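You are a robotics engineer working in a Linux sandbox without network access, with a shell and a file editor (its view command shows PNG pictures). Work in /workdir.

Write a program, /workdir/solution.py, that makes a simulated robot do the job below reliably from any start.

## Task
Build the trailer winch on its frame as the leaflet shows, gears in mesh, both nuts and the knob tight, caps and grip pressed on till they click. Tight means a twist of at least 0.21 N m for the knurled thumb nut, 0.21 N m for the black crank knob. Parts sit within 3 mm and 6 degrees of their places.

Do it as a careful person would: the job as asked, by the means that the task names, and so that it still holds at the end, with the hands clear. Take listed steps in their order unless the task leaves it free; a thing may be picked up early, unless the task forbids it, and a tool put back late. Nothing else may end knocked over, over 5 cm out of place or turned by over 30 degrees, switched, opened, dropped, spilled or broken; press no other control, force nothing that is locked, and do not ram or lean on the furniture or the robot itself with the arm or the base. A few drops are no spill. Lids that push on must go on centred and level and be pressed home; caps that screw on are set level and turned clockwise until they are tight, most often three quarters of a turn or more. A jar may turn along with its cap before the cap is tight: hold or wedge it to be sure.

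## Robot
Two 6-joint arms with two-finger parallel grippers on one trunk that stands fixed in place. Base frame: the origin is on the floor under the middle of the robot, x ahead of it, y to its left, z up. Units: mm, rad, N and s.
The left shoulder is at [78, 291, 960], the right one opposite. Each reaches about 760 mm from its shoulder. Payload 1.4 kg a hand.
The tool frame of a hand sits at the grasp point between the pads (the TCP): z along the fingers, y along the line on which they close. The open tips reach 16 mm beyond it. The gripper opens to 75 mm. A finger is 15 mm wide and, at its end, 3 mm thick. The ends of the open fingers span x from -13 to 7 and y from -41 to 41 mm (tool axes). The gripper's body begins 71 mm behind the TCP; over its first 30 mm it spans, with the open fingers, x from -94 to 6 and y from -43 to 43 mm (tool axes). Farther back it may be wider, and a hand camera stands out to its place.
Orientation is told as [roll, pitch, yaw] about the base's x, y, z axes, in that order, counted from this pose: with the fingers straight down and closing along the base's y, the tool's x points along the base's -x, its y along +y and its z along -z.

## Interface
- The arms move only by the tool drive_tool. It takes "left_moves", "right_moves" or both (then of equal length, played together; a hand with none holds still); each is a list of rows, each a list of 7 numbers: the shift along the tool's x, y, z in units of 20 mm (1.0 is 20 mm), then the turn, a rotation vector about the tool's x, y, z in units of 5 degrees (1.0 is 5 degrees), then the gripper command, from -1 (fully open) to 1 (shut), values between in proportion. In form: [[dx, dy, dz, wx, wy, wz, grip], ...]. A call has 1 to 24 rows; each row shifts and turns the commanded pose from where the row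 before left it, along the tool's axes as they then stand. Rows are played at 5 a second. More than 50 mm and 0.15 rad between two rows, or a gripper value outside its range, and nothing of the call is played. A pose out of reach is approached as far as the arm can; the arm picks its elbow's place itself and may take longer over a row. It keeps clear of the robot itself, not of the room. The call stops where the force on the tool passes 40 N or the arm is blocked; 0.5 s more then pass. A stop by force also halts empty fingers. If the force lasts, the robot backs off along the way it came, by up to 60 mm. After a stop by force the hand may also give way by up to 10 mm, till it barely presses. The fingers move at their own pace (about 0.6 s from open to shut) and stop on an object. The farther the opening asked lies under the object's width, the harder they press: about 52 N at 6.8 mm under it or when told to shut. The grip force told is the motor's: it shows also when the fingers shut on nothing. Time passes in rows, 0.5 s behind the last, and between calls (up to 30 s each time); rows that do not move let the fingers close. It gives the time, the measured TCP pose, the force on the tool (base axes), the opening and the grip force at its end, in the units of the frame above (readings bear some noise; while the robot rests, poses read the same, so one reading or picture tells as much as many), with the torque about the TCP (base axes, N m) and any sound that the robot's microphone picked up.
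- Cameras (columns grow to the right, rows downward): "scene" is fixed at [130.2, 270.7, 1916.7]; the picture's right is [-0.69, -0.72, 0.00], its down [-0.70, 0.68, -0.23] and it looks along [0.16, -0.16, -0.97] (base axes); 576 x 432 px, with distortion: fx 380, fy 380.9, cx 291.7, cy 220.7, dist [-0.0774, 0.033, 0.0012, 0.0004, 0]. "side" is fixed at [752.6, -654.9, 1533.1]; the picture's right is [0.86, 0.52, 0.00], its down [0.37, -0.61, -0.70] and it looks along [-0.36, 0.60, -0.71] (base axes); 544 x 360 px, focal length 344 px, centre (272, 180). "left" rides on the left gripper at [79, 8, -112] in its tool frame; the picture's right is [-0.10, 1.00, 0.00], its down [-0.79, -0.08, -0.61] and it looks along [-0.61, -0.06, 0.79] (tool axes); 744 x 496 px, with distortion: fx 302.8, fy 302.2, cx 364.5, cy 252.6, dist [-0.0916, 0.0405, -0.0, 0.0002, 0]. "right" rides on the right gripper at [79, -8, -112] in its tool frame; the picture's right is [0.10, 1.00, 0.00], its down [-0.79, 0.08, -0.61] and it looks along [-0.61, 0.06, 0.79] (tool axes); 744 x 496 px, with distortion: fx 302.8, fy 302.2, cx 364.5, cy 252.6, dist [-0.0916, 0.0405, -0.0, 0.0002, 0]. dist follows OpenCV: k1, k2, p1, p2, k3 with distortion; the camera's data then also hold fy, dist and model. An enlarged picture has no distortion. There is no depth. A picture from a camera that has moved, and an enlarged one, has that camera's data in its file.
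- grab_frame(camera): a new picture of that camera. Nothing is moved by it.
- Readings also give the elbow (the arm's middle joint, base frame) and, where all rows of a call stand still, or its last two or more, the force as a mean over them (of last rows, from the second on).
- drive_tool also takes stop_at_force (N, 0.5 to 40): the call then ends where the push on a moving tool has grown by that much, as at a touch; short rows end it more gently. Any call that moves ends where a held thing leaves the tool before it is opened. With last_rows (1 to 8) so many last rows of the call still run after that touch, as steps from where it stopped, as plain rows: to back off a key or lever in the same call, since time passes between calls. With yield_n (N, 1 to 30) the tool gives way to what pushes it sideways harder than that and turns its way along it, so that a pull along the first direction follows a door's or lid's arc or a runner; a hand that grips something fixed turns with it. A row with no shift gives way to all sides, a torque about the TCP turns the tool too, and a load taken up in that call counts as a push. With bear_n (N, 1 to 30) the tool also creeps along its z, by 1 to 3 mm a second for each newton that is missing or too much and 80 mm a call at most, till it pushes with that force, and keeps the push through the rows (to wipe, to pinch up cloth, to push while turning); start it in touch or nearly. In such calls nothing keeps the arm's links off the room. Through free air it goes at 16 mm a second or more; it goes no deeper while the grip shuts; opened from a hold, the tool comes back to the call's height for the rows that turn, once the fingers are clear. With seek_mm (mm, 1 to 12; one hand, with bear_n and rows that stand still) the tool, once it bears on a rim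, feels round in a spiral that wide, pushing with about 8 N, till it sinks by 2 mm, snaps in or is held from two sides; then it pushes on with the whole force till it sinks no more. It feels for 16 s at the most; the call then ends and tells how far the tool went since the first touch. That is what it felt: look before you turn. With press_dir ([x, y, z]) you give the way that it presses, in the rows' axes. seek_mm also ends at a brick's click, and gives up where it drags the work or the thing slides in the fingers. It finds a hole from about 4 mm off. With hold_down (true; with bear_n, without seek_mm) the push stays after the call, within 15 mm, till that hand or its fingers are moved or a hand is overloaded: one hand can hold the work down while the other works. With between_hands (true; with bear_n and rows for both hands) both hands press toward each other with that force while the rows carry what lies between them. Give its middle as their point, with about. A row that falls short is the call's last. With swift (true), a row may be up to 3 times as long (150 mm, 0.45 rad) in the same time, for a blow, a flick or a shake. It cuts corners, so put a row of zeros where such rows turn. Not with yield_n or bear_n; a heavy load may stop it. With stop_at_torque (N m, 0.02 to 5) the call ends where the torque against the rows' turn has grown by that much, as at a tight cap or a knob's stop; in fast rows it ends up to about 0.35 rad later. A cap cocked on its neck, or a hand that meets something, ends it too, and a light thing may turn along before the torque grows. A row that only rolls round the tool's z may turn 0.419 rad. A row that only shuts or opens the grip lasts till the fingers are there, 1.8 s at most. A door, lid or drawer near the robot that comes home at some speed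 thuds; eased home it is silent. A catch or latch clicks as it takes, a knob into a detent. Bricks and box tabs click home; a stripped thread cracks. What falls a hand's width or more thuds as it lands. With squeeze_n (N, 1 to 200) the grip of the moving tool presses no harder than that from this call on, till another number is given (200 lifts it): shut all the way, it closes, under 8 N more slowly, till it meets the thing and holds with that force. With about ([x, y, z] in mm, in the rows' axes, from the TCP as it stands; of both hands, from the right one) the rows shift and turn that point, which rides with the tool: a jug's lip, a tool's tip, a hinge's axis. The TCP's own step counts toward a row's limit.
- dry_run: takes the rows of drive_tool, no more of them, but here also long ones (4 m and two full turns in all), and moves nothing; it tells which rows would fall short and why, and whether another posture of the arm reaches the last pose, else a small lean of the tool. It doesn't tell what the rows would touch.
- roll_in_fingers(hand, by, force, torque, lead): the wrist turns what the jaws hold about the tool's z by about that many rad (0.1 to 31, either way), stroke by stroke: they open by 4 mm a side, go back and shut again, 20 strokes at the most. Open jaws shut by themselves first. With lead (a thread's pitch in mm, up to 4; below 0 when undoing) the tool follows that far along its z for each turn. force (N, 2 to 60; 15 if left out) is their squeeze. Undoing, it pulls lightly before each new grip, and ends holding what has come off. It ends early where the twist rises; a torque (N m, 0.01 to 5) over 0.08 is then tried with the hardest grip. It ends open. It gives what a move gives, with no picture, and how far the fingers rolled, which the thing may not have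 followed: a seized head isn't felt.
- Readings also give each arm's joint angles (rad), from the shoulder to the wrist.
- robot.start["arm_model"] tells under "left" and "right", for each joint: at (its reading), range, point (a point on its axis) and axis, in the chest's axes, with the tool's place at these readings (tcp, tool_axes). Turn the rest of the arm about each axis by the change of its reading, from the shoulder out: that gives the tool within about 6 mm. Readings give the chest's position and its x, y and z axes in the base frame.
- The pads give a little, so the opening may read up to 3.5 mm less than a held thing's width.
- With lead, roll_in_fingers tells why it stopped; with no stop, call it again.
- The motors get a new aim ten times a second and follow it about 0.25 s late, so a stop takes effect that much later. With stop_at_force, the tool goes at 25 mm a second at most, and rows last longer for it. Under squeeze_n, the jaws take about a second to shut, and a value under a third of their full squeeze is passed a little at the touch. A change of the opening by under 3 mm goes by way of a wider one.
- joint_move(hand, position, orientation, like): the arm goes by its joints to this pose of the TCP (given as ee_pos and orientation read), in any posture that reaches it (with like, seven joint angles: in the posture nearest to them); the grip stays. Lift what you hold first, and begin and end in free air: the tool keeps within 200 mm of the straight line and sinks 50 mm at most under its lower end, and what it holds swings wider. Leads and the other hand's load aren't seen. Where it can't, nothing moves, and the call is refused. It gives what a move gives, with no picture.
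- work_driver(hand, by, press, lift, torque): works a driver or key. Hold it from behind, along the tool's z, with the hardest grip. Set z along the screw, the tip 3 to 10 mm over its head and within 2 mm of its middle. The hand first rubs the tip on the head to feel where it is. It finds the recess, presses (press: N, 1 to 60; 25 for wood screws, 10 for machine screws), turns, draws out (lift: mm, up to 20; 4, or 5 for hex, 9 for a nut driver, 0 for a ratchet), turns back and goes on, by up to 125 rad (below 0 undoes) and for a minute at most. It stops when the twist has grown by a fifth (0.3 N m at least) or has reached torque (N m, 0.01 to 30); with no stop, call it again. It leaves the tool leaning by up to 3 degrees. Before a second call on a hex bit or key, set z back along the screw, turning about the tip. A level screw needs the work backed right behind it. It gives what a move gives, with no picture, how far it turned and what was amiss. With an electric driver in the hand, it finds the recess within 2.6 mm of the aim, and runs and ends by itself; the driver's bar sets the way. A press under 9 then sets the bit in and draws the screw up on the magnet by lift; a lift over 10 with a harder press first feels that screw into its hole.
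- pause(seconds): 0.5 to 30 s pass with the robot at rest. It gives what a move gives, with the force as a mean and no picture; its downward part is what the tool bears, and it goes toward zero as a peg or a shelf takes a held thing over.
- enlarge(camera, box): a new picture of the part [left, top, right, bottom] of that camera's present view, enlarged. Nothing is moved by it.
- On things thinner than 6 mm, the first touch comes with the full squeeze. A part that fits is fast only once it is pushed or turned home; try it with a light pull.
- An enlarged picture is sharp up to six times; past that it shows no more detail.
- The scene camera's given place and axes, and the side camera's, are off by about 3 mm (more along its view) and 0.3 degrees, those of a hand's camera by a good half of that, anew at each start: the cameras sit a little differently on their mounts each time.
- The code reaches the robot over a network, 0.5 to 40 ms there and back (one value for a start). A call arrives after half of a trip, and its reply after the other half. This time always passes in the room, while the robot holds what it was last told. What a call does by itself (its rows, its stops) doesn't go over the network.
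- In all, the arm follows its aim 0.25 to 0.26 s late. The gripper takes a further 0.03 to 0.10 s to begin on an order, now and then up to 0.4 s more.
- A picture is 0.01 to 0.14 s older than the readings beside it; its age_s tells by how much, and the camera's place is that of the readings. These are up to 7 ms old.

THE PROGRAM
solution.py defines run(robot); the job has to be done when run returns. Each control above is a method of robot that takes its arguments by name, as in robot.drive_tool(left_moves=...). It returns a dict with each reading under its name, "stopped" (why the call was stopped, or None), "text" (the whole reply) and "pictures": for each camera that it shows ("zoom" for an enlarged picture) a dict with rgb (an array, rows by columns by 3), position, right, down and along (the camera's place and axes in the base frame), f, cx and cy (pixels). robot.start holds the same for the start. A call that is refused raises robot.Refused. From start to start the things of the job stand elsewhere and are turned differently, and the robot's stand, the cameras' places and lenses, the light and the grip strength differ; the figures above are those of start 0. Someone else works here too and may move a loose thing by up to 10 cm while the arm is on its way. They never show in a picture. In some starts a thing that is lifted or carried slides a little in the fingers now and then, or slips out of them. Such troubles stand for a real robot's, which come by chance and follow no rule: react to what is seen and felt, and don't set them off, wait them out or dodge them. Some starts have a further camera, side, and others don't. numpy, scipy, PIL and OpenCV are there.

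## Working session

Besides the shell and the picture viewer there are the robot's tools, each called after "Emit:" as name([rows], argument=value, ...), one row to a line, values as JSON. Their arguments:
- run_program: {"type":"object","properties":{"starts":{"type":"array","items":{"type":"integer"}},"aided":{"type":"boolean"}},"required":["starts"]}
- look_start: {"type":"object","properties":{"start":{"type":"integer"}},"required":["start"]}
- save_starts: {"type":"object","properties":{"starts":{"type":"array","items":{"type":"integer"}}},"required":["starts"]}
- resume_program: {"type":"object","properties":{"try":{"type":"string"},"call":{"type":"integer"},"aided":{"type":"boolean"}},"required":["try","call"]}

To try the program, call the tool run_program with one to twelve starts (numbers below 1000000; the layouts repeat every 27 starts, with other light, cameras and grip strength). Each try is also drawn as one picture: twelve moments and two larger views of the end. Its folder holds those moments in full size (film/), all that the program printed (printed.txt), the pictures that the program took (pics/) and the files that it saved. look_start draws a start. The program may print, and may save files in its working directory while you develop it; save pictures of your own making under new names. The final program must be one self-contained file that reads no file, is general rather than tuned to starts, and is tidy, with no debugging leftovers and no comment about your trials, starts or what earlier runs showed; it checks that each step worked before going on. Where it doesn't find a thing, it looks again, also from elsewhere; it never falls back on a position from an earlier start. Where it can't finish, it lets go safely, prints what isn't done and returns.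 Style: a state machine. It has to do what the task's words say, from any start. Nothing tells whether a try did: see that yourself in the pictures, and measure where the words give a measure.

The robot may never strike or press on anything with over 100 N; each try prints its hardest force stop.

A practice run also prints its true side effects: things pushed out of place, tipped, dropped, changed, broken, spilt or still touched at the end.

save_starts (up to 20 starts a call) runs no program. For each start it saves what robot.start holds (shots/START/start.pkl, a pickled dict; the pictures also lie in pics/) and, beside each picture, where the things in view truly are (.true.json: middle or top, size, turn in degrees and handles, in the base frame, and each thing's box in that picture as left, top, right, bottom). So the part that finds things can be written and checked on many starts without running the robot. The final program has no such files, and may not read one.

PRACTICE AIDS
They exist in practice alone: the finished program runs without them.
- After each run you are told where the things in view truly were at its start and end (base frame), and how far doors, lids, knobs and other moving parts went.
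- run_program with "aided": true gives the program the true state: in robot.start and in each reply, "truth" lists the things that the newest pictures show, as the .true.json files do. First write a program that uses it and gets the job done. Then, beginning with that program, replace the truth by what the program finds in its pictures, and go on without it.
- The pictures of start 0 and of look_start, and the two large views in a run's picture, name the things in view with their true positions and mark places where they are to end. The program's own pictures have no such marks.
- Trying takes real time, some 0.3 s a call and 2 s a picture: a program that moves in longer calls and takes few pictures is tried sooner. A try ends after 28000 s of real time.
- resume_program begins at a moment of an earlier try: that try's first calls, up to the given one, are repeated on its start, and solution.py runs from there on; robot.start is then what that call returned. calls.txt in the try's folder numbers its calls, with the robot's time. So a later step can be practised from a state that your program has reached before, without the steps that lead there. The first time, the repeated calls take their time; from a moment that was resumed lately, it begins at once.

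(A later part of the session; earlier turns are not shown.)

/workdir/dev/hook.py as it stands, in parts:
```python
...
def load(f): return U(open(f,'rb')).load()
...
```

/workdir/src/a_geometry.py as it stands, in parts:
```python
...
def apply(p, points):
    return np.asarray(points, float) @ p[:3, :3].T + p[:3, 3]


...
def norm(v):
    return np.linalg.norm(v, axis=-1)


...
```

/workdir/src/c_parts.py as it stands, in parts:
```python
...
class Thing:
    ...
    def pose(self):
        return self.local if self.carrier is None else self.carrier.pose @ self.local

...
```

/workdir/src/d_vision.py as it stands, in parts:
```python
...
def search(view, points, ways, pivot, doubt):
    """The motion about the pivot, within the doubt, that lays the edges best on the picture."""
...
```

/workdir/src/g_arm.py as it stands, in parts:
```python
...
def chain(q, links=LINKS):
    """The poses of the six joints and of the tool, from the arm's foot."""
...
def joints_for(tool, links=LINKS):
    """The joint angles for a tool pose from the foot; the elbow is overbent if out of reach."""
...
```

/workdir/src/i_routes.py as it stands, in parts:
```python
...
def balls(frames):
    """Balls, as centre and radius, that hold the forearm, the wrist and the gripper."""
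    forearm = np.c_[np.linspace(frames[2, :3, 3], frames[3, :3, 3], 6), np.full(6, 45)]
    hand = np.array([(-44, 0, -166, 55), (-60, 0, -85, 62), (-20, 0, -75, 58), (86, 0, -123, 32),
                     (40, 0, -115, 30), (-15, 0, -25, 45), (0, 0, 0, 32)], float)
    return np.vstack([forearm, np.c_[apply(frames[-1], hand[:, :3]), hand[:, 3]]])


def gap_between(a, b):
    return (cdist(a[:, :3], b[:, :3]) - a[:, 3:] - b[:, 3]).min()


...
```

```bash
cd /workdir && cat src/k_steps.py src/l_skills.py; cat dev/hook.py; ls runs runs/015_start2
```

```text
from j_plans import *


# ------------------------------------------------------------- the leaflet

@dataclass(frozen=True)
class Step:
    kind: str
    guide: str          # the thing whose pin or hole it goes on
    at: tuple           # that pin's place on the guide
    seat: float         # the height of the part's foot on the guide when it is home
    mouth: float        # and where it first meets the pin
    fix: str = ""       # how it is made fast
    drop_cost: float = 0.02

    @property
    def depth(self):
        return self.mouth - self.seat


STEPS = (
    Step("washer", "frame", AXLE, 0, 83.5),
    Step("drum", "frame", AXLE, 2.5, 83.5, drop_cost=0.2),
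    Step("cheek", "frame", AXLE, 53.5, 83.5),
    Step("washer", "frame", AXLE, 65.5, 83.5),
    Step("shaft", "frame", BEARING, -14, 0, drop_cost=1),
    Step("ring", "shaft", (0, 0), 26, 130, drop_cost=0.05),
    Step("pawl", "frame", PAWL_POST, 12, 29.6, drop_cost=0.2),
    Step("yellow cap", "frame", PAWL_POST, 22, 29.6, "press", 1),
    Step("tube", "frame", LEFT_STUD, 0, 84.7),
    Step("tube", "frame", RIGHT_STUD, 0, 84.7),
    Step("plate", "frame", (0, 0), 70, 84.7, drop_cost=0.5),
    Step("bush", "shaft", (0, 0), 84, 130, drop_cost=0.1),
    Step("nut", "frame", LEFT_STUD, 74, 84.7, "screw", 0.3),
    Step("nut", "frame", RIGHT_STUD, 74, 84.7, "screw", 0.3),
    Step("blue cap", "frame", AXLE, 74, 83.5, "press", 0.3),
    Step("crank", "shaft", (0, 0), 110, 130, drop_cost=0.5),
    Step("knob", "shaft", (0, 0), 120, 130, "screw", 0.3),
    Step("grip", "crank", CRANK_PIN, 10, 50, "press", 1),
)
PAWL_YAW = 2.5 * DEG


def seat_of(scene, step, yaw=0.0):
    return scene.one(step.guide).pose @ upright(*step.at, step.seat, yaw)


def meshing_yaw(scene):
    """A turn of the shaft on the frame at which its teeth fall between the drum's."""
    drum = yaw_of(inv(scene.one("frame").pose) @ scene.one("drum").pose)
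    return wrap(-4 * drum, 36 * DEG)


def seat_yaws(scene, step):
    """The turns on its guide in which the part may sit, and what speaks against each."""
    if step.kind == "shaft":
        yaws = meshing_yaw(scene) + np.arange(0, 360, 36) * DEG
        return yaws, 3 * np.abs(wrap(yaws, 60 * DEG))
    if step.kind == "crank":
        shaft = yaw_of(inv(scene.one("frame").pose) @ scene.one("shaft").pose)
        return [wrap(shaft, 60 * DEG) - shaft], 0.0
    fixed = {"pawl": [PAWL_YAW], "plate": [0.0], "ring": np.arange(0, 360, 60) * DEG,
             "knob": np.arange(0, 360, 12) * DEG}
    return fixed.get(step.kind, np.arange(0, 360, 15) * DEG), 0.0


def plan_step(scene, step, thing):
    yaws, costs = seat_yaws(scene, step)
    return plan_move(scene, thing, [seat_of(scene, step, yaw) for yaw in yaws], step.depth,
                     step.drop_cost, 2.5 if step.fix else 1.0, costs)
from k_steps import *

# ------------------------------------------------------------------ skills

SQUEEZE = 30
SLID = spread(2.5, 2.5, 2.5, 0.08, 0.08, 0.08)    # how far a part may slide in the fingers


class Lost(Exception):
    """A part is not where it was believed to be."""


def headroom(scene, thing, place):
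    """How far above that place the thing is clear of all that stands close by."""
    outline = apply(place, part_skin(thing.kind))[::4] * (1, 1, 0)
    outline = np.vstack([outline, np.c_[circle(25, place[:2, 3])[::8], np.zeros(12)]])
    things = neighbours(scene, place[:3, 3], thing, scene.leaflet)
    for height in range(160, 0, -10):
        if clearance(outline + UP * (place[2, 3] + height), things) < 12:
            return height + 10
    return 10


def take(scene, thing, grasp):
    """Grips the thing where it stands."""
    arm = grasp.arm
    arm.opening = min(grasp.width + ELBOW_ROOM, FULL_OPENING)
    hover = max(thing.shape.height - grasp.tool[2, 3] + 38, 30)
    travel(scene, arm, arm.solve_near(raised(thing.pose @ grasp.tool, hover)))
    if not scene.look_at(arm, thing, standing_doubt(thing.kind, 3)):
        raise Lost
    arm.slide(raised(thing.pose @ grasp.tool, 3), in_air=True)
    if not scene.look_at(arm, thing):
        arm.slide(raised(arm.pose, hover))
        raise Lost
    goal = thing.pose @ grasp.tool
    arm.settle(goal, above=1.5, within=0.5)
    arm.sink(arm.at[2] - goal[2, 3])
    note("  take err", apply(inv(goal), arm.at))
    arm.grip(0, SQUEEZE)
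    note("  width", arm.width, "of", grasp.width, arm.reply[f"{arm.hand}_grip_force"], apply(inv(goal), arm.at))
    if abs(arm.width + 1 - grasp.width) > 4.5:
        arm.grip(grasp.width + ELBOW_ROOM)
        arm.slide(raised(arm.pose, hover))
        raise Lost
    attach(scene, arm, thing, grasp)


def attach(scene, arm, thing, grasp):
    """Notes that the pads have centred the thing between them and carry it."""
    tracker = scene.tracker
    tracker.hand_over(thing, arm)
    between_pads = thing.pose @ grasp.tool
    carry = adjoint(inv(grasp.tool))
    tracker.loosen(thing, carry @ spread(0.5, 2, 0.5, 0.02, 0.015, 0.02) @ carry.T)
    tracker.measure(tracker.slopes(thing, arm, between_pads)[1:2],
                    -apply(inv(arm.pose), between_pads[:3, 3])[1:2], spread(0.4))
    arm.held = thing


def let_go(scene, arm, carrier, spare=10.0):
    thing, arm.held = arm.held, None
    scene.tracker.hand_over(thing, carrier)
    arm.play([arm.q])
    arm.grip(arm.width + spare)


def set_down(scene, arm, place):
    thing = arm.held
    travel(scene, arm, arm.solve_near(raised(place, 25) @ inv(thing.local)))
    scene.look_around(arm)
    if not scene.look_at(arm, thing, SLID):
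        raise Lost
    goal = place @ inv(thing.local)
    arm.slide(raised(goal, 4))
    arm.sink(arm.at[2] - goal[2, 3] + 1)
    let_go(scene, arm, None, ELBOW_ROOM)
    thing.local = upright(*thing.at[:2], BENCH_Z, yaw_of(thing.pose))
    scene.tracker.enter(thing, standing_doubt(thing.kind, 1.5))
    arm.slide(raised(arm.pose, thing.shape.height + 15))


class Fitting:
    """Puts the part in one hand on its pin while the other hand's camera looks on."""

    def __init__(self, scene, arm, step, target):
        self.scene, self.arm, self.step, self.thing = scene, arm, step, arm.held
        self.helper, self.guide = scene.other(arm), scene.one(step.guide)
        self.yaw = yaw_of(inv(self.guide.pose) @ target)
        self.over = max(headroom(scene, self.thing, self.place(0)), step.depth + 15)

    def place(self, height):
        return seat_of(self.scene, self.step, self.yaw) @ pose(UP * height)

    def tool(self, height):
        return self.place(height) @ inv(self.thing.local)

    @property
    def height(self):
        return apply(inv(self.place(0)), self.thing.at)[2]

    def approach(self):
        scene, arm = self.scene, self.arm
        travel(scene, arm, arm.solve_near(self.tool(self.over)))
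        mouth = self.tool(self.step.depth + 4)
        radius = min(self.thing.shape.bounds[1, 1], 14)
        points = apply(self.place(self.step.depth),
                       [(*p, z) for r, z in ((4, -3), (radius, 5), (radius, 14)) for p in circle(r)[::9]])
        keep_off = np.vstack([balls(arm.frames(arm.solve_near(self.tool(height))))
                              for height in (0, self.over / 2, self.over + 20)])
        screens = [t for t in scene.things if t not in (self.thing, self.guide)] + arm.gripper(mouth)
        q = vantage(scene, self.helper, points, screens, keep_off, (mouth @ arm.mount)[:3, 3])
        self.helper.opening = FULL_OPENING
        if q is not None:
            self.helper.follow(plan_route(scene, self.helper, q)[0], in_air=True)
        elif self.helper.width < FULL_OPENING - 5:
            self.helper.grip(FULL_OPENING)

    def look(self, *arms):
        """Sees the part and the top of its pin in the same pictures."""
        scene, seen = self.scene, False
        for arm in arms:
            pin = apply(self.place(self.step.depth), list(itertools.product((-12, 12), (-12, 12), (-25, 5))))
            view = scene.picture(arm, np.vstack([pin, corners_of(self.thing)]))
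            for fixed in dict.fromkeys([scene.one("frame"), self.guide]):
                scene.sight(view, fixed)
            seen |= scene.sight(view, self.thing, SLID) > ENOUGH
            show(scene.aimed(view), [self.thing, self.guide])  # DEV
        note("  off", step_of(inv(self.place(self.step.depth)) @ self.thing.pose) * (1, 1, 1, 57.3, 57.3, 57.3), "sd",
             np.sqrt(np.diag(scene.tracker.expect(scene.tracker.slopes(self.thing, self.guide, self.thing.pose))))[:3])
        if not seen:
            raise Lost

    def line_up(self):
        arm, depth = self.arm, self.step.depth
        self.look(arm, self.helper)
        arm.slide(self.tool(depth + 6))
        for _ in range(3):
            arm.settle(self.tool(depth - 1), self.thing.local[:3, 3], above=5.5)
            before = self.tool(depth - 1)
            self.look(arm, self.helper)
            if norm((before - self.tool(depth - 1))[:2] @ self.thing.local[:, 3]) < 1.0:
                break
        arm.settle(self.tool(depth - 1), self.thing.local[:3, 3], above=5.5)

    def report(self, tag):  # DEV
        note("  " + tag, step_of(inv(self.place(0)) @ self.thing.pose) * (1, 1, 1, 57.3, 57.3, 57.3),  # DEV
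             self.arm.reply[f"{self.arm.hand}_contact_force"], self.arm.width)  # DEV

    def wiggle(self, height, radius, twist=0.0):
        """Leans on the part and stirs it, so that it finds its way down."""
        arm, path = self.arm, []
        for angle in np.arange(16) * np.pi / 4:
            stir = upright(*polar(radius * min(1, 0.4 + angle / 8), angle), 0, twist * np.sin(angle / 2))
            path.append(arm.solve_near(self.place(height) @ stir @ inv(self.thing.local)))
        arm.follow([*path, arm.solve_near(self.tool(height))])

    def lower(self, height, slack):
        """Goes down to that height over the seat; tells whether it got within the slack of it."""
        twist = 6 * DEG if self.thing.kind in ("shaft", "crank", "ring") else 0.0
        self.arm.slide(self.tool(height), 6)
        self.report("lowered")  # DEV
        for radius in (1.5, 3.0):
            if self.height < height + slack:
                break
            self.wiggle(self.height - 4, radius, twist * radius / 1.5)
            self.arm.slide(self.tool(height), 6)
            self.report("wiggled")  # DEV
        return self.height < height + slack

    def insert(self):
        """Tells whether the part went down as far as the gripper can follow it."""
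        arm, depth = self.arm, self.step.depth
        things = neighbours(self.scene, self.place(0)[:3, 3], self.thing)
        drop = min(drop_height(self.tool(0), arm.width, things, depth)[0], max(depth - 6, 0))
        self.report("lined up")  # DEV
        arm.sink(self.height - depth + 3)
        self.report("sunk")  # DEV
        if self.step.fix:
            return self.lower(max(depth - 8, 0), 6)
        if depth - drop > 20 and not self.lower(depth - 12, 6):
            return False
        return self.lower(drop - 0.5, 3)

    def release(self):
        let_go(self.scene, self.arm, self.guide)
        self.arm.slide(raised(self.arm.pose, max(self.over - self.height, 25)))

    def check(self):
        """Looks where the part has come to rest; tells whether it is home."""
        scene, thing = self.scene, self.thing
        fell = max(self.height, 0)
        thing.local = upright(*self.step.at, self.step.seat, yaw_of(thing.local))
        scene.tracker.enter(thing, spread(0.4, 0.4, 0.7, 0.01, 0.01, 0.03))
        extra = spread(0.3, 0.3, 3 + fell / 2.5, 0.03, 0.03, 0.1)
        seen = [scene.look_at(arm, thing, extra, thing.kind == "drum") for arm in (self.arm, self.helper)]
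        self.report("CHECK " + thing.kind + str(seen))  # DEV
        return any(seen) and self.height < 2
"""Development harness: call log, notes with sim time, overlays."""
import sys,os,pickle,time,json,glob,importlib
sys.path[:0]=['/workdir/src','/workdir/dev']
import numpy as np,cv2
np.set_printoptions(precision=2,suppress=True,linewidth=200)
class Log:
    def __init__(s,robot): s.r=robot; s.log=[]; s.start=robot.start; s.Refused=robot.Refused; s.time=robot.start['time_s']; s.truth=robot.start.get('truth'); s.count=0
    def __getattr__(s,n):
        if n.startswith('__'): raise AttributeError(n)
        def f(**k):
            r=getattr(s.r,n)(**k); s.count+=1; s.log.append((n,k,{a:b for a,b in r.items() if a!='pictures'})); s.time=r.get('time_s',s.time)
            if r.get('truth'): s.truth=r['truth']
            odd=[l for l in r['text'].split('\n') if n not in('enlarge','grab_frame') and l and not l.startswith(('left_','right_','time_s','chest','left joints allow','right joints allow'))]
            if odd: note('  REPLY',*odd)
            return r
        return f
    def save(s): pickle.dump(s.log,open('log.pkl','wb'))
R=None; F=None
def note(*a):
    global F
    if F is None: F=open('notes.txt','w')
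    print(f'[{R.count} {R.time:.0f}]' if R else '',*a,file=F,flush=True)
import a_geometry; a_geometry.note=note
def attach(robot):
    global R; R=Log(robot); return R
def show(view,things,tag=''):
    from util import draw
    os.makedirs('ov',exist_ok=True)
    if R and R.truth and len(things)<6:
        for t in things:
            G=[g for g in R.truth if NAMES.get(t.kind,'#') in g['name']]
            if G:
                o={'pawl':-13,'crank':56}.get(t.kind,0); c=a_geometry.apply(t.pose,(o,0,t.shape.height/2)); g=min(G,key=lambda g:np.linalg.norm(c-g['centre']))
                from c_parts import PERIODS
                note('     TRUTH',t.kind,'err',c-g['centre'],'yaw %.1f'%(np.degrees(a_geometry.wrap(a_geometry.yaw_of(t.pose)-np.radians(g['yaw']),PERIODS[t.kind])) if t.kind in PERIODS else 0),g['centre'],g['foot_top_z'],'lean %.1f'%np.degrees(a_geometry.lean_of(t.pose)))
    cv2.imwrite(f'ov/{R.count if R else 0:04d}_{things[0].kind.replace(" ","")}{tag}.jpg',draw(view,things,getattr(view,'screens',())),[1,90])
a_geometry.show=show
class P(pickle.Pickler):
    def persistent_id(s,o): return 'robot' if isinstance(o,Log) else None
class U(pickle.Unpickler):
    def persistent_load(s,i): return R
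def last_reading():
    for n,k,r in reversed(R.log):
        if 'left_ee_pos' in r: return r
    return R.start
def checkpoint(obj,label=''):
    os.makedirs('ck',exist_ok=True); r=last_reading(); name=f'ck/{R.count:04d}'
    with open(name+'.pkl','wb') as f: P(f).dump(obj)
    json.dump([R.count,R.time,r['left_ee_pos']+r['right_ee_pos']],open(name+'.json','w')); note('CHECKPOINT',label); R.save()
def start_number(): return int(os.getcwd().split('start')[-1].split('_')[0])
def restore():
    if R.start['time_s']<1: return None
    best=[]
    for f in glob.glob(f'/workdir/runs/*_start{start_number()}/ck/*.json')+glob.glob(f'/workdir/runs/*_start{start_number()}_*/ck/*.json'):
        c,t,p=json.load(open(f)); best.append((round(abs(t-R.start['time_s'])+np.abs(np.array(p)-(R.start['left_ee_pos']+R.start['right_ee_pos'])).sum(),1),f,c))
    d,f,R.count=min(best); note('RESTORED',f,d)
    return U(open(f[:-4]+'pkl','rb')).load()
def load(f): return U(open(f,'rb')).load()
a_geometry.checkpoint=checkpoint
NAMES={'washer':'washer','drum':'strap drum','cheek':'cheek','shaft':'pinion','ring':'ratchet','pawl':'red pawl','tube':'tube','plate':'side plate','bush':'bush','crank':'winch crank','nut':'thumb nut','knob':'knob','yellow cap':'yellow'}
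runs:
003_start0
004_start0
005_start0
006_start0
006_start1
006_start2
006_start3
007_start0
007_start2
008_start0
008_start1
008_start2
008_start3
009_start1
009_start2
010_start1
010_start2
011_start12
011_start14
011_start18
011_start19
011_start2
011_start25
011_start5
011_start8
011_start9
012_start0
012_start1
012_start2
012_start5
013_start0
014_start0
015_start0
015_start1
015_start2
016_start0
016_start2
016_start3

runs/015_start2:
calls.txt
ck
film
film.png
log.pkl
notes.txt
ov
pics
printed.txt
solution.py
```

View /workdir/runs/015_start2/film.png

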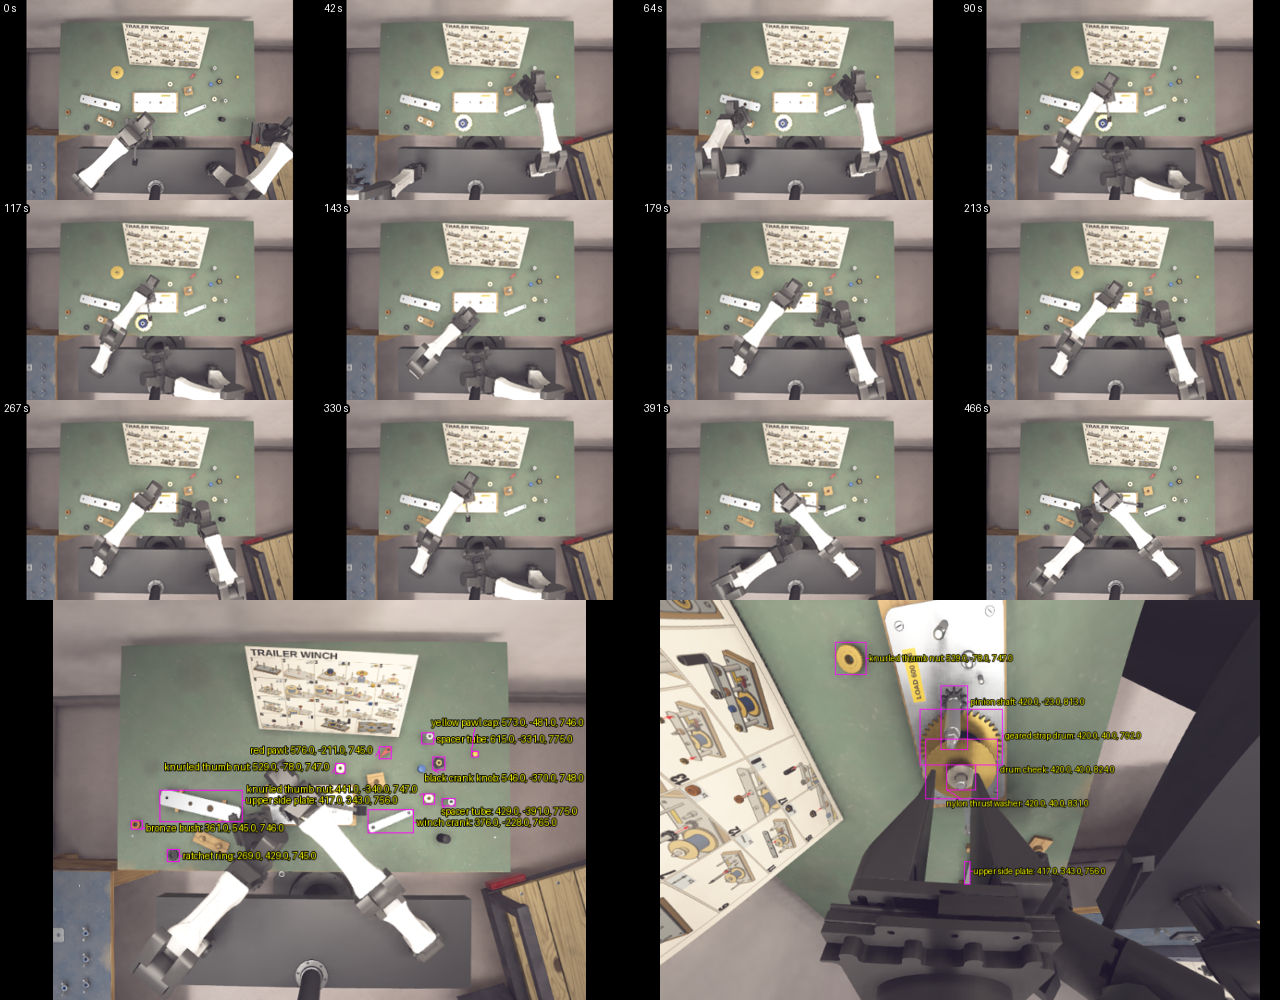

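```bash
cd /workdir && cat solution.py; cat runs/015_start2/solution.py; cat runs/015_start2/printed.txt | head -30
```

```text
import sys; sys.path.insert(0,'/workdir/dev')
import hook,os,pickle,json,traceback,kin
from l_skills import *
def run(robot):
    robot=hook.attach(robot); s=hook.start_number(); rng=np.random.default_rng(s); D=[]
    try:
        sc=Scene(robot); a,b=sc.arms
        if s<3:
            a.follow(sweep(a.q,a.solve(pose((470,190,930),tool_axes(-0.25,0.35))))); q0=a.q.copy(); a.shake_down(q0); a.sag[:]=0
            for j in range(5):
                q0=a.q.copy()
                for c in [0,*range(8,29,4),*range(16,-29,-4),-12,0]:
                    a.play([q0+np.eye(6)[j]*c*1e-3]*2); D.append((j,c,a.q.copy(),kin.canon('left',a.reply['left_joint angles']),a.reading[:3,3].copy(),q0))
        else:
            def probe(goal):
                st=step_of(inv(a.command)@goal); P=[between(a.command,goal,k/24) for k in range(25)]
                rows=[[*step_of(inv(p)@q)/np.repeat([20,5*DEG],3),-1] for p,q in itertools.pairwise(P)]
                r=robot.r.dry_run(left_moves=np.array(rows).tolist()); D.append((b.q.copy(),P,r['text']))
            a.follow(sweep(a.q,a.solve(pose((400,300,960),tool_axes(0,0.2)))))
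            for p,h,t in (((400,-50,980),0.8,0.1),((450,0,960),0.6,0.8),((350,-50,960),-0.5,0.3),((480,-60,1000),1.6,0.5),(None,0,0)):
                if p: b.follow(sweep(b.q,b.solve_near(pose(p,tool_axes(h,t)))))
                else: b.follow(sweep(b.q,parked(b)))
                if not D: a.follow(sweep(a.q,a.solve(pose((400,300,960),tool_axes(0,0.2)))))
                for k in range(40):
                    while True:
                        g=pose(b.at+rng.uniform(-1,1,3)*(150,60,90) if p else rng.uniform((100,-150,780),(300,200,1000)),tool_axes(rng.uniform(-1.8,1),rng.uniform(-0.2,1)))
                        if a.solve(g) is not None: break
                    probe(g)
    except Exception: note(traceback.format_exc())
    finally: robot.save(); pickle.dump(D,open('D.pkl','wb'))
import sys; sys.path.insert(0,'/workdir/dev')
import hook,os,pickle,json,traceback
from l_skills import *
def run(robot):
    robot=hook.attach(robot)
    try:
        st=hook.restore()
        if st is None:
            sc=Scene(robot); done=[]
            for a in sc.arms: a.opening=40; travel(sc,a,parked(a))
            note('missing',sc.survey()); fr=sc.one('frame')
            for a in sc.arms[::-1]:
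                to=fr.at-a.foot[:3,3]; b=bearing(to)
                for k,(db,dh,t,z,r) in enumerate(((0,0,20,980,-90),(0.3,0.7,15,930,-60),(0.6,-0.7,25,930,-60))):
                    rr=np.clip(norm(to[:2])+r,300,480); bb=b+db*a.side
                    travel(sc,a,a.solve_near(pose((*polar(rr,bb,a.foot[:2,3]),z),tool_axes(bb+dh*a.side,t*DEG))))
                    if k==0: sc.look_at_fingers(a)
                    sc.look_around(a,True)
        else: sc,done=st
        for st in STEPS[len(done):8]:
            hook.checkpoint((sc,done),st.kind)
            th=min((t for t in sc.all(st.kind) if t not in done),key=lambda t:norm(t.at-seat_of(sc,st)[:3,3])); done.append(th)
            if st.kind=='shaft':
                a=sc.arms[1]; q=vantage(sc,a,apply(th.pose,[(*p,z) for p in circle(16)[::10] for z in (26,37,115)]),sc.things,other_arm_balls(sc,a))
                if q is not None: travel(sc,a,q)
                sc.look_at(a,th,any_turn=True)
            for k in range(3):
                m=plan_step(sc,st,th); a=m.grasp.arm
                take(sc,th,m.grasp); a.slide(raised(a.pose,25),5); sc.look_at(a,th,SLID)
                if m.final: break
                set_down(sc,a,m.target)
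            f=Fitting(sc,a,st,m.target); f.approach()
            for k in range(3):
                f.line_up()
                if f.insert(): break
                a.slide(f.tool(st.depth+12))
            f.release(); f.check()
        hook.checkpoint((sc,done),'end')
    except Exception: note(traceback.format_exc())
    finally: robot.save()
```

```bash
cd /workdir && cat > dev/c1.py <<'E'
import sys,pickle,re; sys.path[:0]=['src','dev']
from i_routes import *
np.set_printoptions(precision=1,suppress=True,linewidth=200)
D=pickle.load(open('runs/016_start3/D.pkl','rb'))
import collections
print(collections.Counter(re.sub(r'[\d.]+','#',m) for q,P,t in D for m in re.findall(r'row \d+: ([^;)]*)',t)))
print([t for q,P,t in D if 'short' in t][0]); print([t for q,P,t in D[160:] if 'short' in t][0])
FL,FR=pose((60,300,960)),pose((60,-300,960))
for i,(q,P,t) in enumerate(D):
    m=re.search(r'\(row (\d+): ([^;)]*)',t)
    if not m: continue
    k=int(m[1]); fb=FR@chain(q)
    g=[gap_between(balls(FL@chain(joints_for(inv(FL)@P[j]))),balls(fb)) for j in (k-1,k)]
    if 'other' in m[2]: print(i//40,k,np.array(g),end=' | ')
E
python3 dev/c1.py; cat dev/kin.py
```

```text
Counter({'the arm would meet the other arm': 124, "the arm would meet the robot's body": 10})
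left hand would fall short: row 18, 19, 20, 21, 22, 23, 24 (row 18: the arm would meet the other arm; short by 14.0 mm and 0.017 rad; no clear posture reaches the last pose from here; it does with the tool turned by [-0.192, 0.035, -0.175] rad about the base axes)
left hand would fall short: row 22, 23, 24 (row 22: the arm would meet the robot's body; short by 15.0 mm and 0.052 rad; no clear posture reaches the last pose from here)
0 18 [-39.6 -48.2] | 0 17 [-49.2 -57.9] | 0 23 [-10.9 -13.9] | 0 19 [-53.6 -61.6] | 0 23 [ -3.3 -11.3] | 0 19 [-39.8 -47.8] | 0 16 [-32.5 -42. ] | 0 18 [-33.2 -39.5] | 0 21 [-42.5 -50. ] | 0 19 [ -7.  -15.2] | 0 24 [34.8 22. ] | 0 16 [-43.8 -53.3] | 0 17 [-19.7 -24.6] | 0 15 [ -0.5 -14.1] | 0 16 [-14.2 -24.9] | 0 17 [-33.2 -46.6] | 0 24 [-18.7 -14.1] | 0 16 [  0.6 -10.4] | 0 18 [-20.8 -28.7] | 0 18 [-41.  -50.7] | 0 14 [ -1.1 -15.7] | 0 16 [11.2 -0.7] | 0 16 [ -8.1 -14.3] | 0 23 [-35.1 -35.7] | 0 16 [ -9.3 -20.3] | 0 21 [33.6 30.3] | 0 23 [-9.3 -8.2] | 0 16 [-18.1 -26.7] | 0 24 [-34.3 -35.2] | 0 17 [-42.8 -52.8] | 0 19 [ 0.3 -3.4] | 0 21 [-63.5 -68.4] | 0 14 [ -8.7 -23.6] | 0 13 [ -1.1 -11.1] | 1 14 [14.5  2.4] | 1 19 [-45.  -56.8] | 1 18 [-0.4 -9.2] | 1 22 [-30.6 -35. ] | 1 19 [-27.7 -36.6] | 1 20 [-62.2 -70.4] | 1 17 [ -6.6 -20.5] | 1 21 [-44.1 -54.4] | 1 17 [-16.9 -30.3] | 1 20 [-35.  -41.3] | 1 24 [8.8 8.6] | 1 18 [ 0.7 -9.9] | 1 24 [-5.8 -8.3] | 1 15 [ -1.1 -12.3] | 1 14 [ 1.7 -9.7] | 1 21 [-25.1 -33.5] | 1 16 [-36.7 -48.3] | 1 19 [-37.5 -43.9] | 1 17 [-28.5 -39.7] | 1 18 [ -8.7 -16.4] | 1 18 [-12.6 -22.7] | 1 17 [ -7.2 -14.9] | 1 22 [-28.4 -38.4] | 1 18 [-48.8 -61.7] | 1 18 [-41.8 -51.1] | 1 23 [-31.1 -39.6] | 1 23 [-30.4 -36.3] | 1 15 [-11.8 -26.5] | 1 17 [-26.1 -38.2] | 1 17 [ -8.6 -21.2] | 1 16 [ -6.4 -17.7] | 1 17 [-16.1 -21.5] | 2 18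 [18.4  5.5] | 2 14 [23.4  9.5] | 2 16 [-20.2 -23.3] | 2 17 [ 4.7 -9.8] | 2 16 [ -3.  -17.7] | 2 16 [28.  17.6] | 2 16 [-16.7 -26. ] | 2 21 [ -3.4 -13.2] | 2 19 [24.8 13.5] | 2 21 [28.5 20.1] | 2 14 [26.6 11.9] | 2 13 [36.  20.7] | 2 19 [  0.3 -13. ] | 2 16 [-23.5 -35.2] | 2 17 [19.   5.8] | 2 16 [  3.7 -13.2] | 2 20 [-38.2 -52.6] | 2 14 [ 7.1 -8.9] | 2 14 [ -7.  -21.7] | 2 16 [13.7  2.4] | 2 13 [14.4 -3.1] | 2 14 [  3.3 -15.1] | 2 12 [36.7 18.6] | 2 15 [25.5 11.1] | 2 20 [-17.3 -32. ] | 2 18 [29.1 17. ] | 2 16 [29.7 16. ] | 2 14 [33.3 18.9] | 2 14 [  5.9 -10.9] | 2 15 [18.9  4.2] | 2 15 [47.7 38.1] | 2 16 [-16.9 -32. ] | 2 18 [ 4.9 -7.3] | 2 15 [26.3 10.1] | 2 21 [-40.5 -44.4] | 2 23 [ -6.1 -14.3] | 2 16 [-35.8 -52.1] | 3 23 [-52.  -60.2] | 3 24 [-29.5 -26.5] | 3 20 [-12.  -17.8] | 3 23 [ -7.  -19.3] | 3 23 [-15.6 -17. ] | 3 22 [-23.6 -35.4] | 3 20 [-16.3 -27.6] | 3 19 [-23.9 -32. ] | 3 19 [-14.1 -25.5] | 3 20 [-27. -39.] | 3 16 [ -9.4 -20.8] | 3 20 [-42.1 -52.3] | 3 22 [11.2  4.6] | 3 20 [-58.5 -68.1] | 3 21 [25.3 17.3] | 3 16 [ 2.3 -6.6] | 3 16 [15.7  8.5] | 3 20 [-33.3 -44.1] | 3 20 [-37.6 -53.6] | 3 21 [21.6 26.7] | 3 23 [-85.7 -87.9] | import numpy as np
from scipy.spatial.transform import Rotation
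DOWN = np.diag([-1.0, 1.0, -1.0])
def rot(v): return Rotation.from_rotvec(v).as_matrix()
def rotvec(R): return Rotation.from_matrix(R).as_rotvec()
def rx(a): c,s=np.cos(a),np.sin(a); return np.array([[1,0,0],[0,c,-s],[0,s,c]])
def ry(a): c,s=np.cos(a),np.sin(a); return np.array([[c,0,s],[0,1,0],[-s,0,c]])
def rz(a): c,s=np.cos(a),np.sin(a); return np.array([[c,-s,0],[s,c,0],[0,0,1]])
def from_rpy(o): return rz(o[2])@ry(o[1])@rx(o[0])@DOWN
def aim(yaw,tilt): return rz(yaw)@ry(-tilt)@DOWN
SIDE={'left':1,'right':-1}
def canon(hand,q):
    s=SIDE[hand]
    return np.array([-s*q[0],q[1],q[3],q[4],s*(q[5]-np.pi/2),-s*q[6]])
L=[20.,264.,252.24,0.24017,74.,166.3,44.]
def fk(hand,a,L=L,frames=False):
    p=np.array([60.,300.*SIDE[hand],960.]); R=rz(a[0]); P=[p];A=[R[:,2]]
    p=p+R[:,0]*L[0]; P.append(p);A.append(R[:,1]); R=R@ry(a[1])
    p=p+R[:,2]*L[1]; P.append(p);A.append(R[:,1]); R=R@ry(a[2])
    p=p+(R@ry(-L[3]))[:,2]*L[2]; P.append(p);A.append(R[:,1]); R=R@ry(a[3])
    p=p+R[:,2]*L[4]; P.append(p);A.append(-R[:,0]); R=R@rx(-a[4])
    P.append(p);A.append(R[:,2]); R=R@rz(a[5])
    p=p+R[:,2]*L[5]+R[:,0]*L[6]
    if frames: return p,R,np.array(P),np.array(A)
    return p,R
def ik(hand,p,R):
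    w=p-R[:,2]*L[5]-R[:,0]*L[6]-np.array([60.,300.*SIDE[hand],960.])
    a0=np.arctan2(w[1],w[0]); M=rz(-a0)@R
    pitch=np.arctan2(M[0,2],M[2,2])%(2*np.pi); a4=np.arcsin(M[1,2])
    N=rx(a4)@ry(-pitch)@M; a5=np.arctan2(N[1,0],N[0,0])
    r=np.hypot(w[0],w[1])-L[0]-L[4]*np.sin(pitch); h=w[2]-L[4]*np.cos(pitch)
    c=(r*r+h*h-L[1]**2-L[2]**2)/(2*L[1]*L[2])
    if abs(c)>1: return None
    e=np.arccos(c); a1=np.arctan2(r,h)-np.arctan2(L[2]*np.sin(e),L[1]+L[2]*np.cos(e))
    a2=e+L[3]
    return np.array([a0,a1,a2,pitch-a1-a2,a4,a5])
def jac(hand,a):
    p,R,P,A=fk(hand,a,frames=True)
    return np.vstack([np.cross(A,p-P).T,A.T])
```

```bash
cd /workdir && cat > dev/c2.py <<'E'
import sys,pickle,re; sys.path[:0]=['src','dev']
from i_routes import *
from scipy.optimize import least_squares
np.set_printoptions(precision=1,suppress=True,linewidth=200)
D=pickle.load(open('runs/016_start3/D.pkl','rb'))
FL,FR=pose((60,300,960)),pose((60,-300,960))
S=[];B=[]
for i,(q,P,t) in enumerate(D):
    m=re.search(r'\(row (\d+): ([^;)]*)',t); fb=FR@chain(q); fa=lambda j:FL@chain(joints_for(inv(FL)@P[j]))
    if i>=160:
        if m: B+=[(fa(int(m[1])-1),1),(fa(int(m[1])),-1)]
        else: B+=[(fa(24),1)]
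        continue
    if not m: S.append((fa(24),fb,1)); continue
    k=int(m[1]); S+=[(fa(k-1),fb,1),(fa(k),fb,-1)]
FA=np.array([s[0] for s in S]);FB=np.array([s[1] for s in S]);sg=np.array([s[2] for s in S])
# capsules: frame index, a(x,z), b(x,z), r
C0=[(2,0,0,0,252,50),(3,0,0,0,74,50),(6,-44,-166,-44,-80,50),(6,0,-70,0,0,25),(6,40,-115,86,-123,30)]
idx=[c[0] for c in C0]; x0=np.array([c[1:] for c in C0],float).ravel()
def bl(F,x):
    out=[];r=[]
    for i,c in zip(idx,x.reshape(-1,5)):
        p=np.linspace((c[0],0,c[1],1),(c[2],0,c[3],1),9 if i==2 else 5); out.append((F[:,i]@p.T).transpose(0,2,1)[...,:3]); r+=[c[4]]*len(p)
    return np.concatenate(out,1),np.array(r)
def gap(x):
    a,r=bl(FA,x);b,_=bl(FB,x); d=norm(a[:,:,None]-b[:,None])-r[:,None]-r; return d.reshape(len(d),-1).min(1)
for w in (0.5,0.1):
  W=np.tile([w,w,w,w,0.02],len(idx))
  r=least_squares(lambda x:np.r_[np.minimum(gap(x)*sg,0),W*(x-x0)],x0,loss='soft_l1',f_scale=4)
  print(r.x.reshape(-1,5)); v=np.minimum(gap(r.x)*sg,0); print('missed hits',np.sort(v[sg<0])[:12],'false hits',np.sort(v[sg>0])[:12])
for f,s in B:
    if s<0: print('body',f[2,:3,3],f[3,:3,3],f[4,:3,3],f[6,:3,3],apply(f[6],(86,0,-123)))
print()
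for f,s in B:
    pts=np.array([f[3,:3,3],f[4,:3,3],f[6,:3,3],apply(f[6],(86,0,-123))])
    if norm(pts[:,:2]).min()<170: print(s,norm(pts[:,:2]),pts[:,0],pts[:,2])
E
python3 dev/c2.py
```

```text
[[  -8.1    5.    -5.3  258.2   48.4]
 [   3.1    1.9  -55.7   83.7   39.7]
 [ -33.5 -163.9  -67.3  -82.7   34.8]
 [   2.1  -67.2   -0.6   -0.7   23.5]
 [  40.  -115.    86.  -122.8  -10.4]]
missed hits [-34.9 -26.2 -24.2 -23.2 -19.  -17.5 -16.1 -14.4 -12.6 -11.4  -9.7  -9.6] false hits [-34.  -16.  -15.1 -15.  -12.8 -11.3 -11.2  -9.6  -9.5  -9.4  -9.3  -8.4]
[[  -2.9   -4.7  -33.9  235.4   49. ]
 [  -5.1    1.   -45.6   76.1   46.3]
 [ -35.7 -169.4  -64.2  -94.1   39.9]
 [   0.1  -67.7   -2.3   -3.1   24.1]
 [  49.8 -113.8   77.7 -148.7  -16.5]]
missed hits [-34.6 -29.9 -27.6 -26.2 -22.4 -19.9 -17.3 -15.6 -14.2 -12.8 -12.6 -12.2] false hits [-40.  -13.4 -11.6 -10.7  -9.9  -8.2  -8.   -7.7  -7.7  -7.7  -7.6  -7.3]
body [ 120.8  192.3 1202.8] [ 231.2   -3.2 1087.9] [ 225.2    7.2 1014.9] [194.2  70.6 858. ] [161.3 126.5 993.3]
body [  75.   183.  1205.1] [ 104.9  -50.4 1114.4] [ 105.1  -52.3 1040.4] [151.5 -48.2 874.8] [ 15.4 -59.2 937.1]
body [  40.1  321.5 1219.3] [ 196.6  152.3 1116.9] [ 196.1  152.8 1042.9] [181.1 133.7 872.6] [116.3  57.8 984.7]
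body [ 138.   163.4 1185.5] [ 237.    -9.8 1031.2] [235.3  -6.9 957.2] [170.1 -17.9 798.4] [102.4 -28.6 931.9]
body [  76.5  201.2 1211.5] [ 112.4  -14.3 1085.3] [ 116.7  -39.7 1016. ] [174.4 -63.3 855.7] [ 41.3 -14.  904.5]
body [ 106.9  217.1 1213.1] [ 205.5   43.2 1059.3] [216.   24.7 988.4] [217.1  18.6 816.5] [171.3 127.3 909.3]
body [  80.5  228.2 1218.3] [ 135.8   33.9 1067.2] [ 148.5  -10.9 1009.7] [192.2 -72.4 855.1] [103.5  42.9 892. ]
body [ 129.8  111.1 1151.8] [ 211.8 -110.6 1063.6] [ 211.9 -110.9  989.6] [215.4 -66.9 823.4] [215.8  19.1 946.4]
body [ 109.4  212.7 1211.5] [ 220.3   16.8 1097.7] [ 220.6   16.3 1023.7] [190.3  44.  856.7] [119.   96.1 978.1]
body [ 113.6  196.9 1205.8] [ 213.1    5.3 1075.3] [ 212.4    6.6 1001.3] [200.3  53.4 836.2] [159.3 126.3 960.8]

1 [123.5 125.2 166.8  50.3] [119.6 120.3 164.   28.9] [1119.3 1045.4  879.1  943.6]
-1 [116.4 117.4 159.   61.2] [104.9 105.1 151.5  15.4] [1114.4 1040.4  874.8  937.1]
1 [155.4 173.3 236.8 101.3] [154.4 165.1 219.3 100.9] [1081.7 1017.8  858.7  904.8]
1 [203.9 210.7 275.2 137.9] [192.  206.  272.2 129.3] [1106.7 1038.3  879.6  924.9]
1 [261.2 261.2 238.2 140.9] [206.5 206.7 191.5 123.3] [1121.1 1047.1  876.8  988.5]
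-1 [248.7 248.6 225.1 129.9] [196.6 196.1 181.1 116.3] [1116.9 1042.9  872.6  984.7]
1 [115.8 118.6 112.5  14.7] [114.5 115.8 110.1   5.4] [1239.2 1165.7  993.8 1094.7]
1 [245.2 243.5 180.6 111.6] [245.2 243.4 180.6 110.8] [1039.5  965.6  805.8  938.2]
-1 [237.2 235.4 171.  106.3] [237.  235.3 170.1 102.4] [1031.2  957.2  798.4  931.9]
1 [125.4 133.  191.1  52.9] [125.4 131.  185.7  52.9] [1091.7 1022.5  860.9  912.7]
-1 [113.3 123.2 185.5  43.6] [112.4 116.7 174.4  41.3] [1085.3 1016.   855.7  904.5]
1 [174.6 135.8 153.7 150.4] [ 88.2  99.2 153.7  79. ] [1093.3 1048.6  916.   917.7]
1 [151.6 158.9 209.2 122.7] [144.6 158.9 201.7 109.3] [1074.5 1016.1  859.9  900. ]
-1 [140.  148.9 205.4 112.1] [135.8 148.5 192.2 103.5] [1067.2 1009.7  855.1  892. ]
1 [259.2 267.7 272.9 155.5] [258.4 265.7 271.  154.7] [1174.1 1101.4  929.4 1022.8]
1 [199.9 196.7 257.4 132.2] [197.  191.6 242.4 132.1] [1228.5 1155.4  996.5 1042.2]
1 [233.4 234.  210.2 167.4] [231.  231.7 201.9 127.7] [1103.8 1029.8  862.4  982.9]
-1 [221.  221.2 195.3 153. ] [220.3 220.6 190.3 119. ] [1097.7 1023.7  856.7  978.1]
1 [226.5 226.8 246.6 123.2] [186.8 190.  207.9  95.3] [1235.9 1162.1  991.2 1074.2]
1 [178.5 180.6 175.7  75.7] [176.  177.4 172.3  61.1] [1162.6 1088.7  916.7 1017. ]
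1 [158.7 180.3 204.7 139.5] [146.  153.6 158.8 139.5] [1132.8 1066.6  898.2  969.6]
1 [249.7 217.2 156.5 252. ] [ 96.  122.5 137.3 116.2] [1140.8 1094.2  958.2  964.6]
1 [231.6 232.8 288.  149.9] [212.3 215.4 263.5 142.6] [1206.6 1132.8  970.  1024.6]
1 [152.5 154.3 140.6  83.5] [125.7 126.1 109.5   4.9] [1204.5 1130.5  959.3 1066.8]
1 [196.3 195.3 291.1 144.8] [186.  182.8 264.8 139. ] [1124.8 1051.2  909.3  924.4]
1 [249.5 251.  216.1 129.9] [249.  250.4 216.  128.3] [1083.1 1009.1  840.9  959.7]
```

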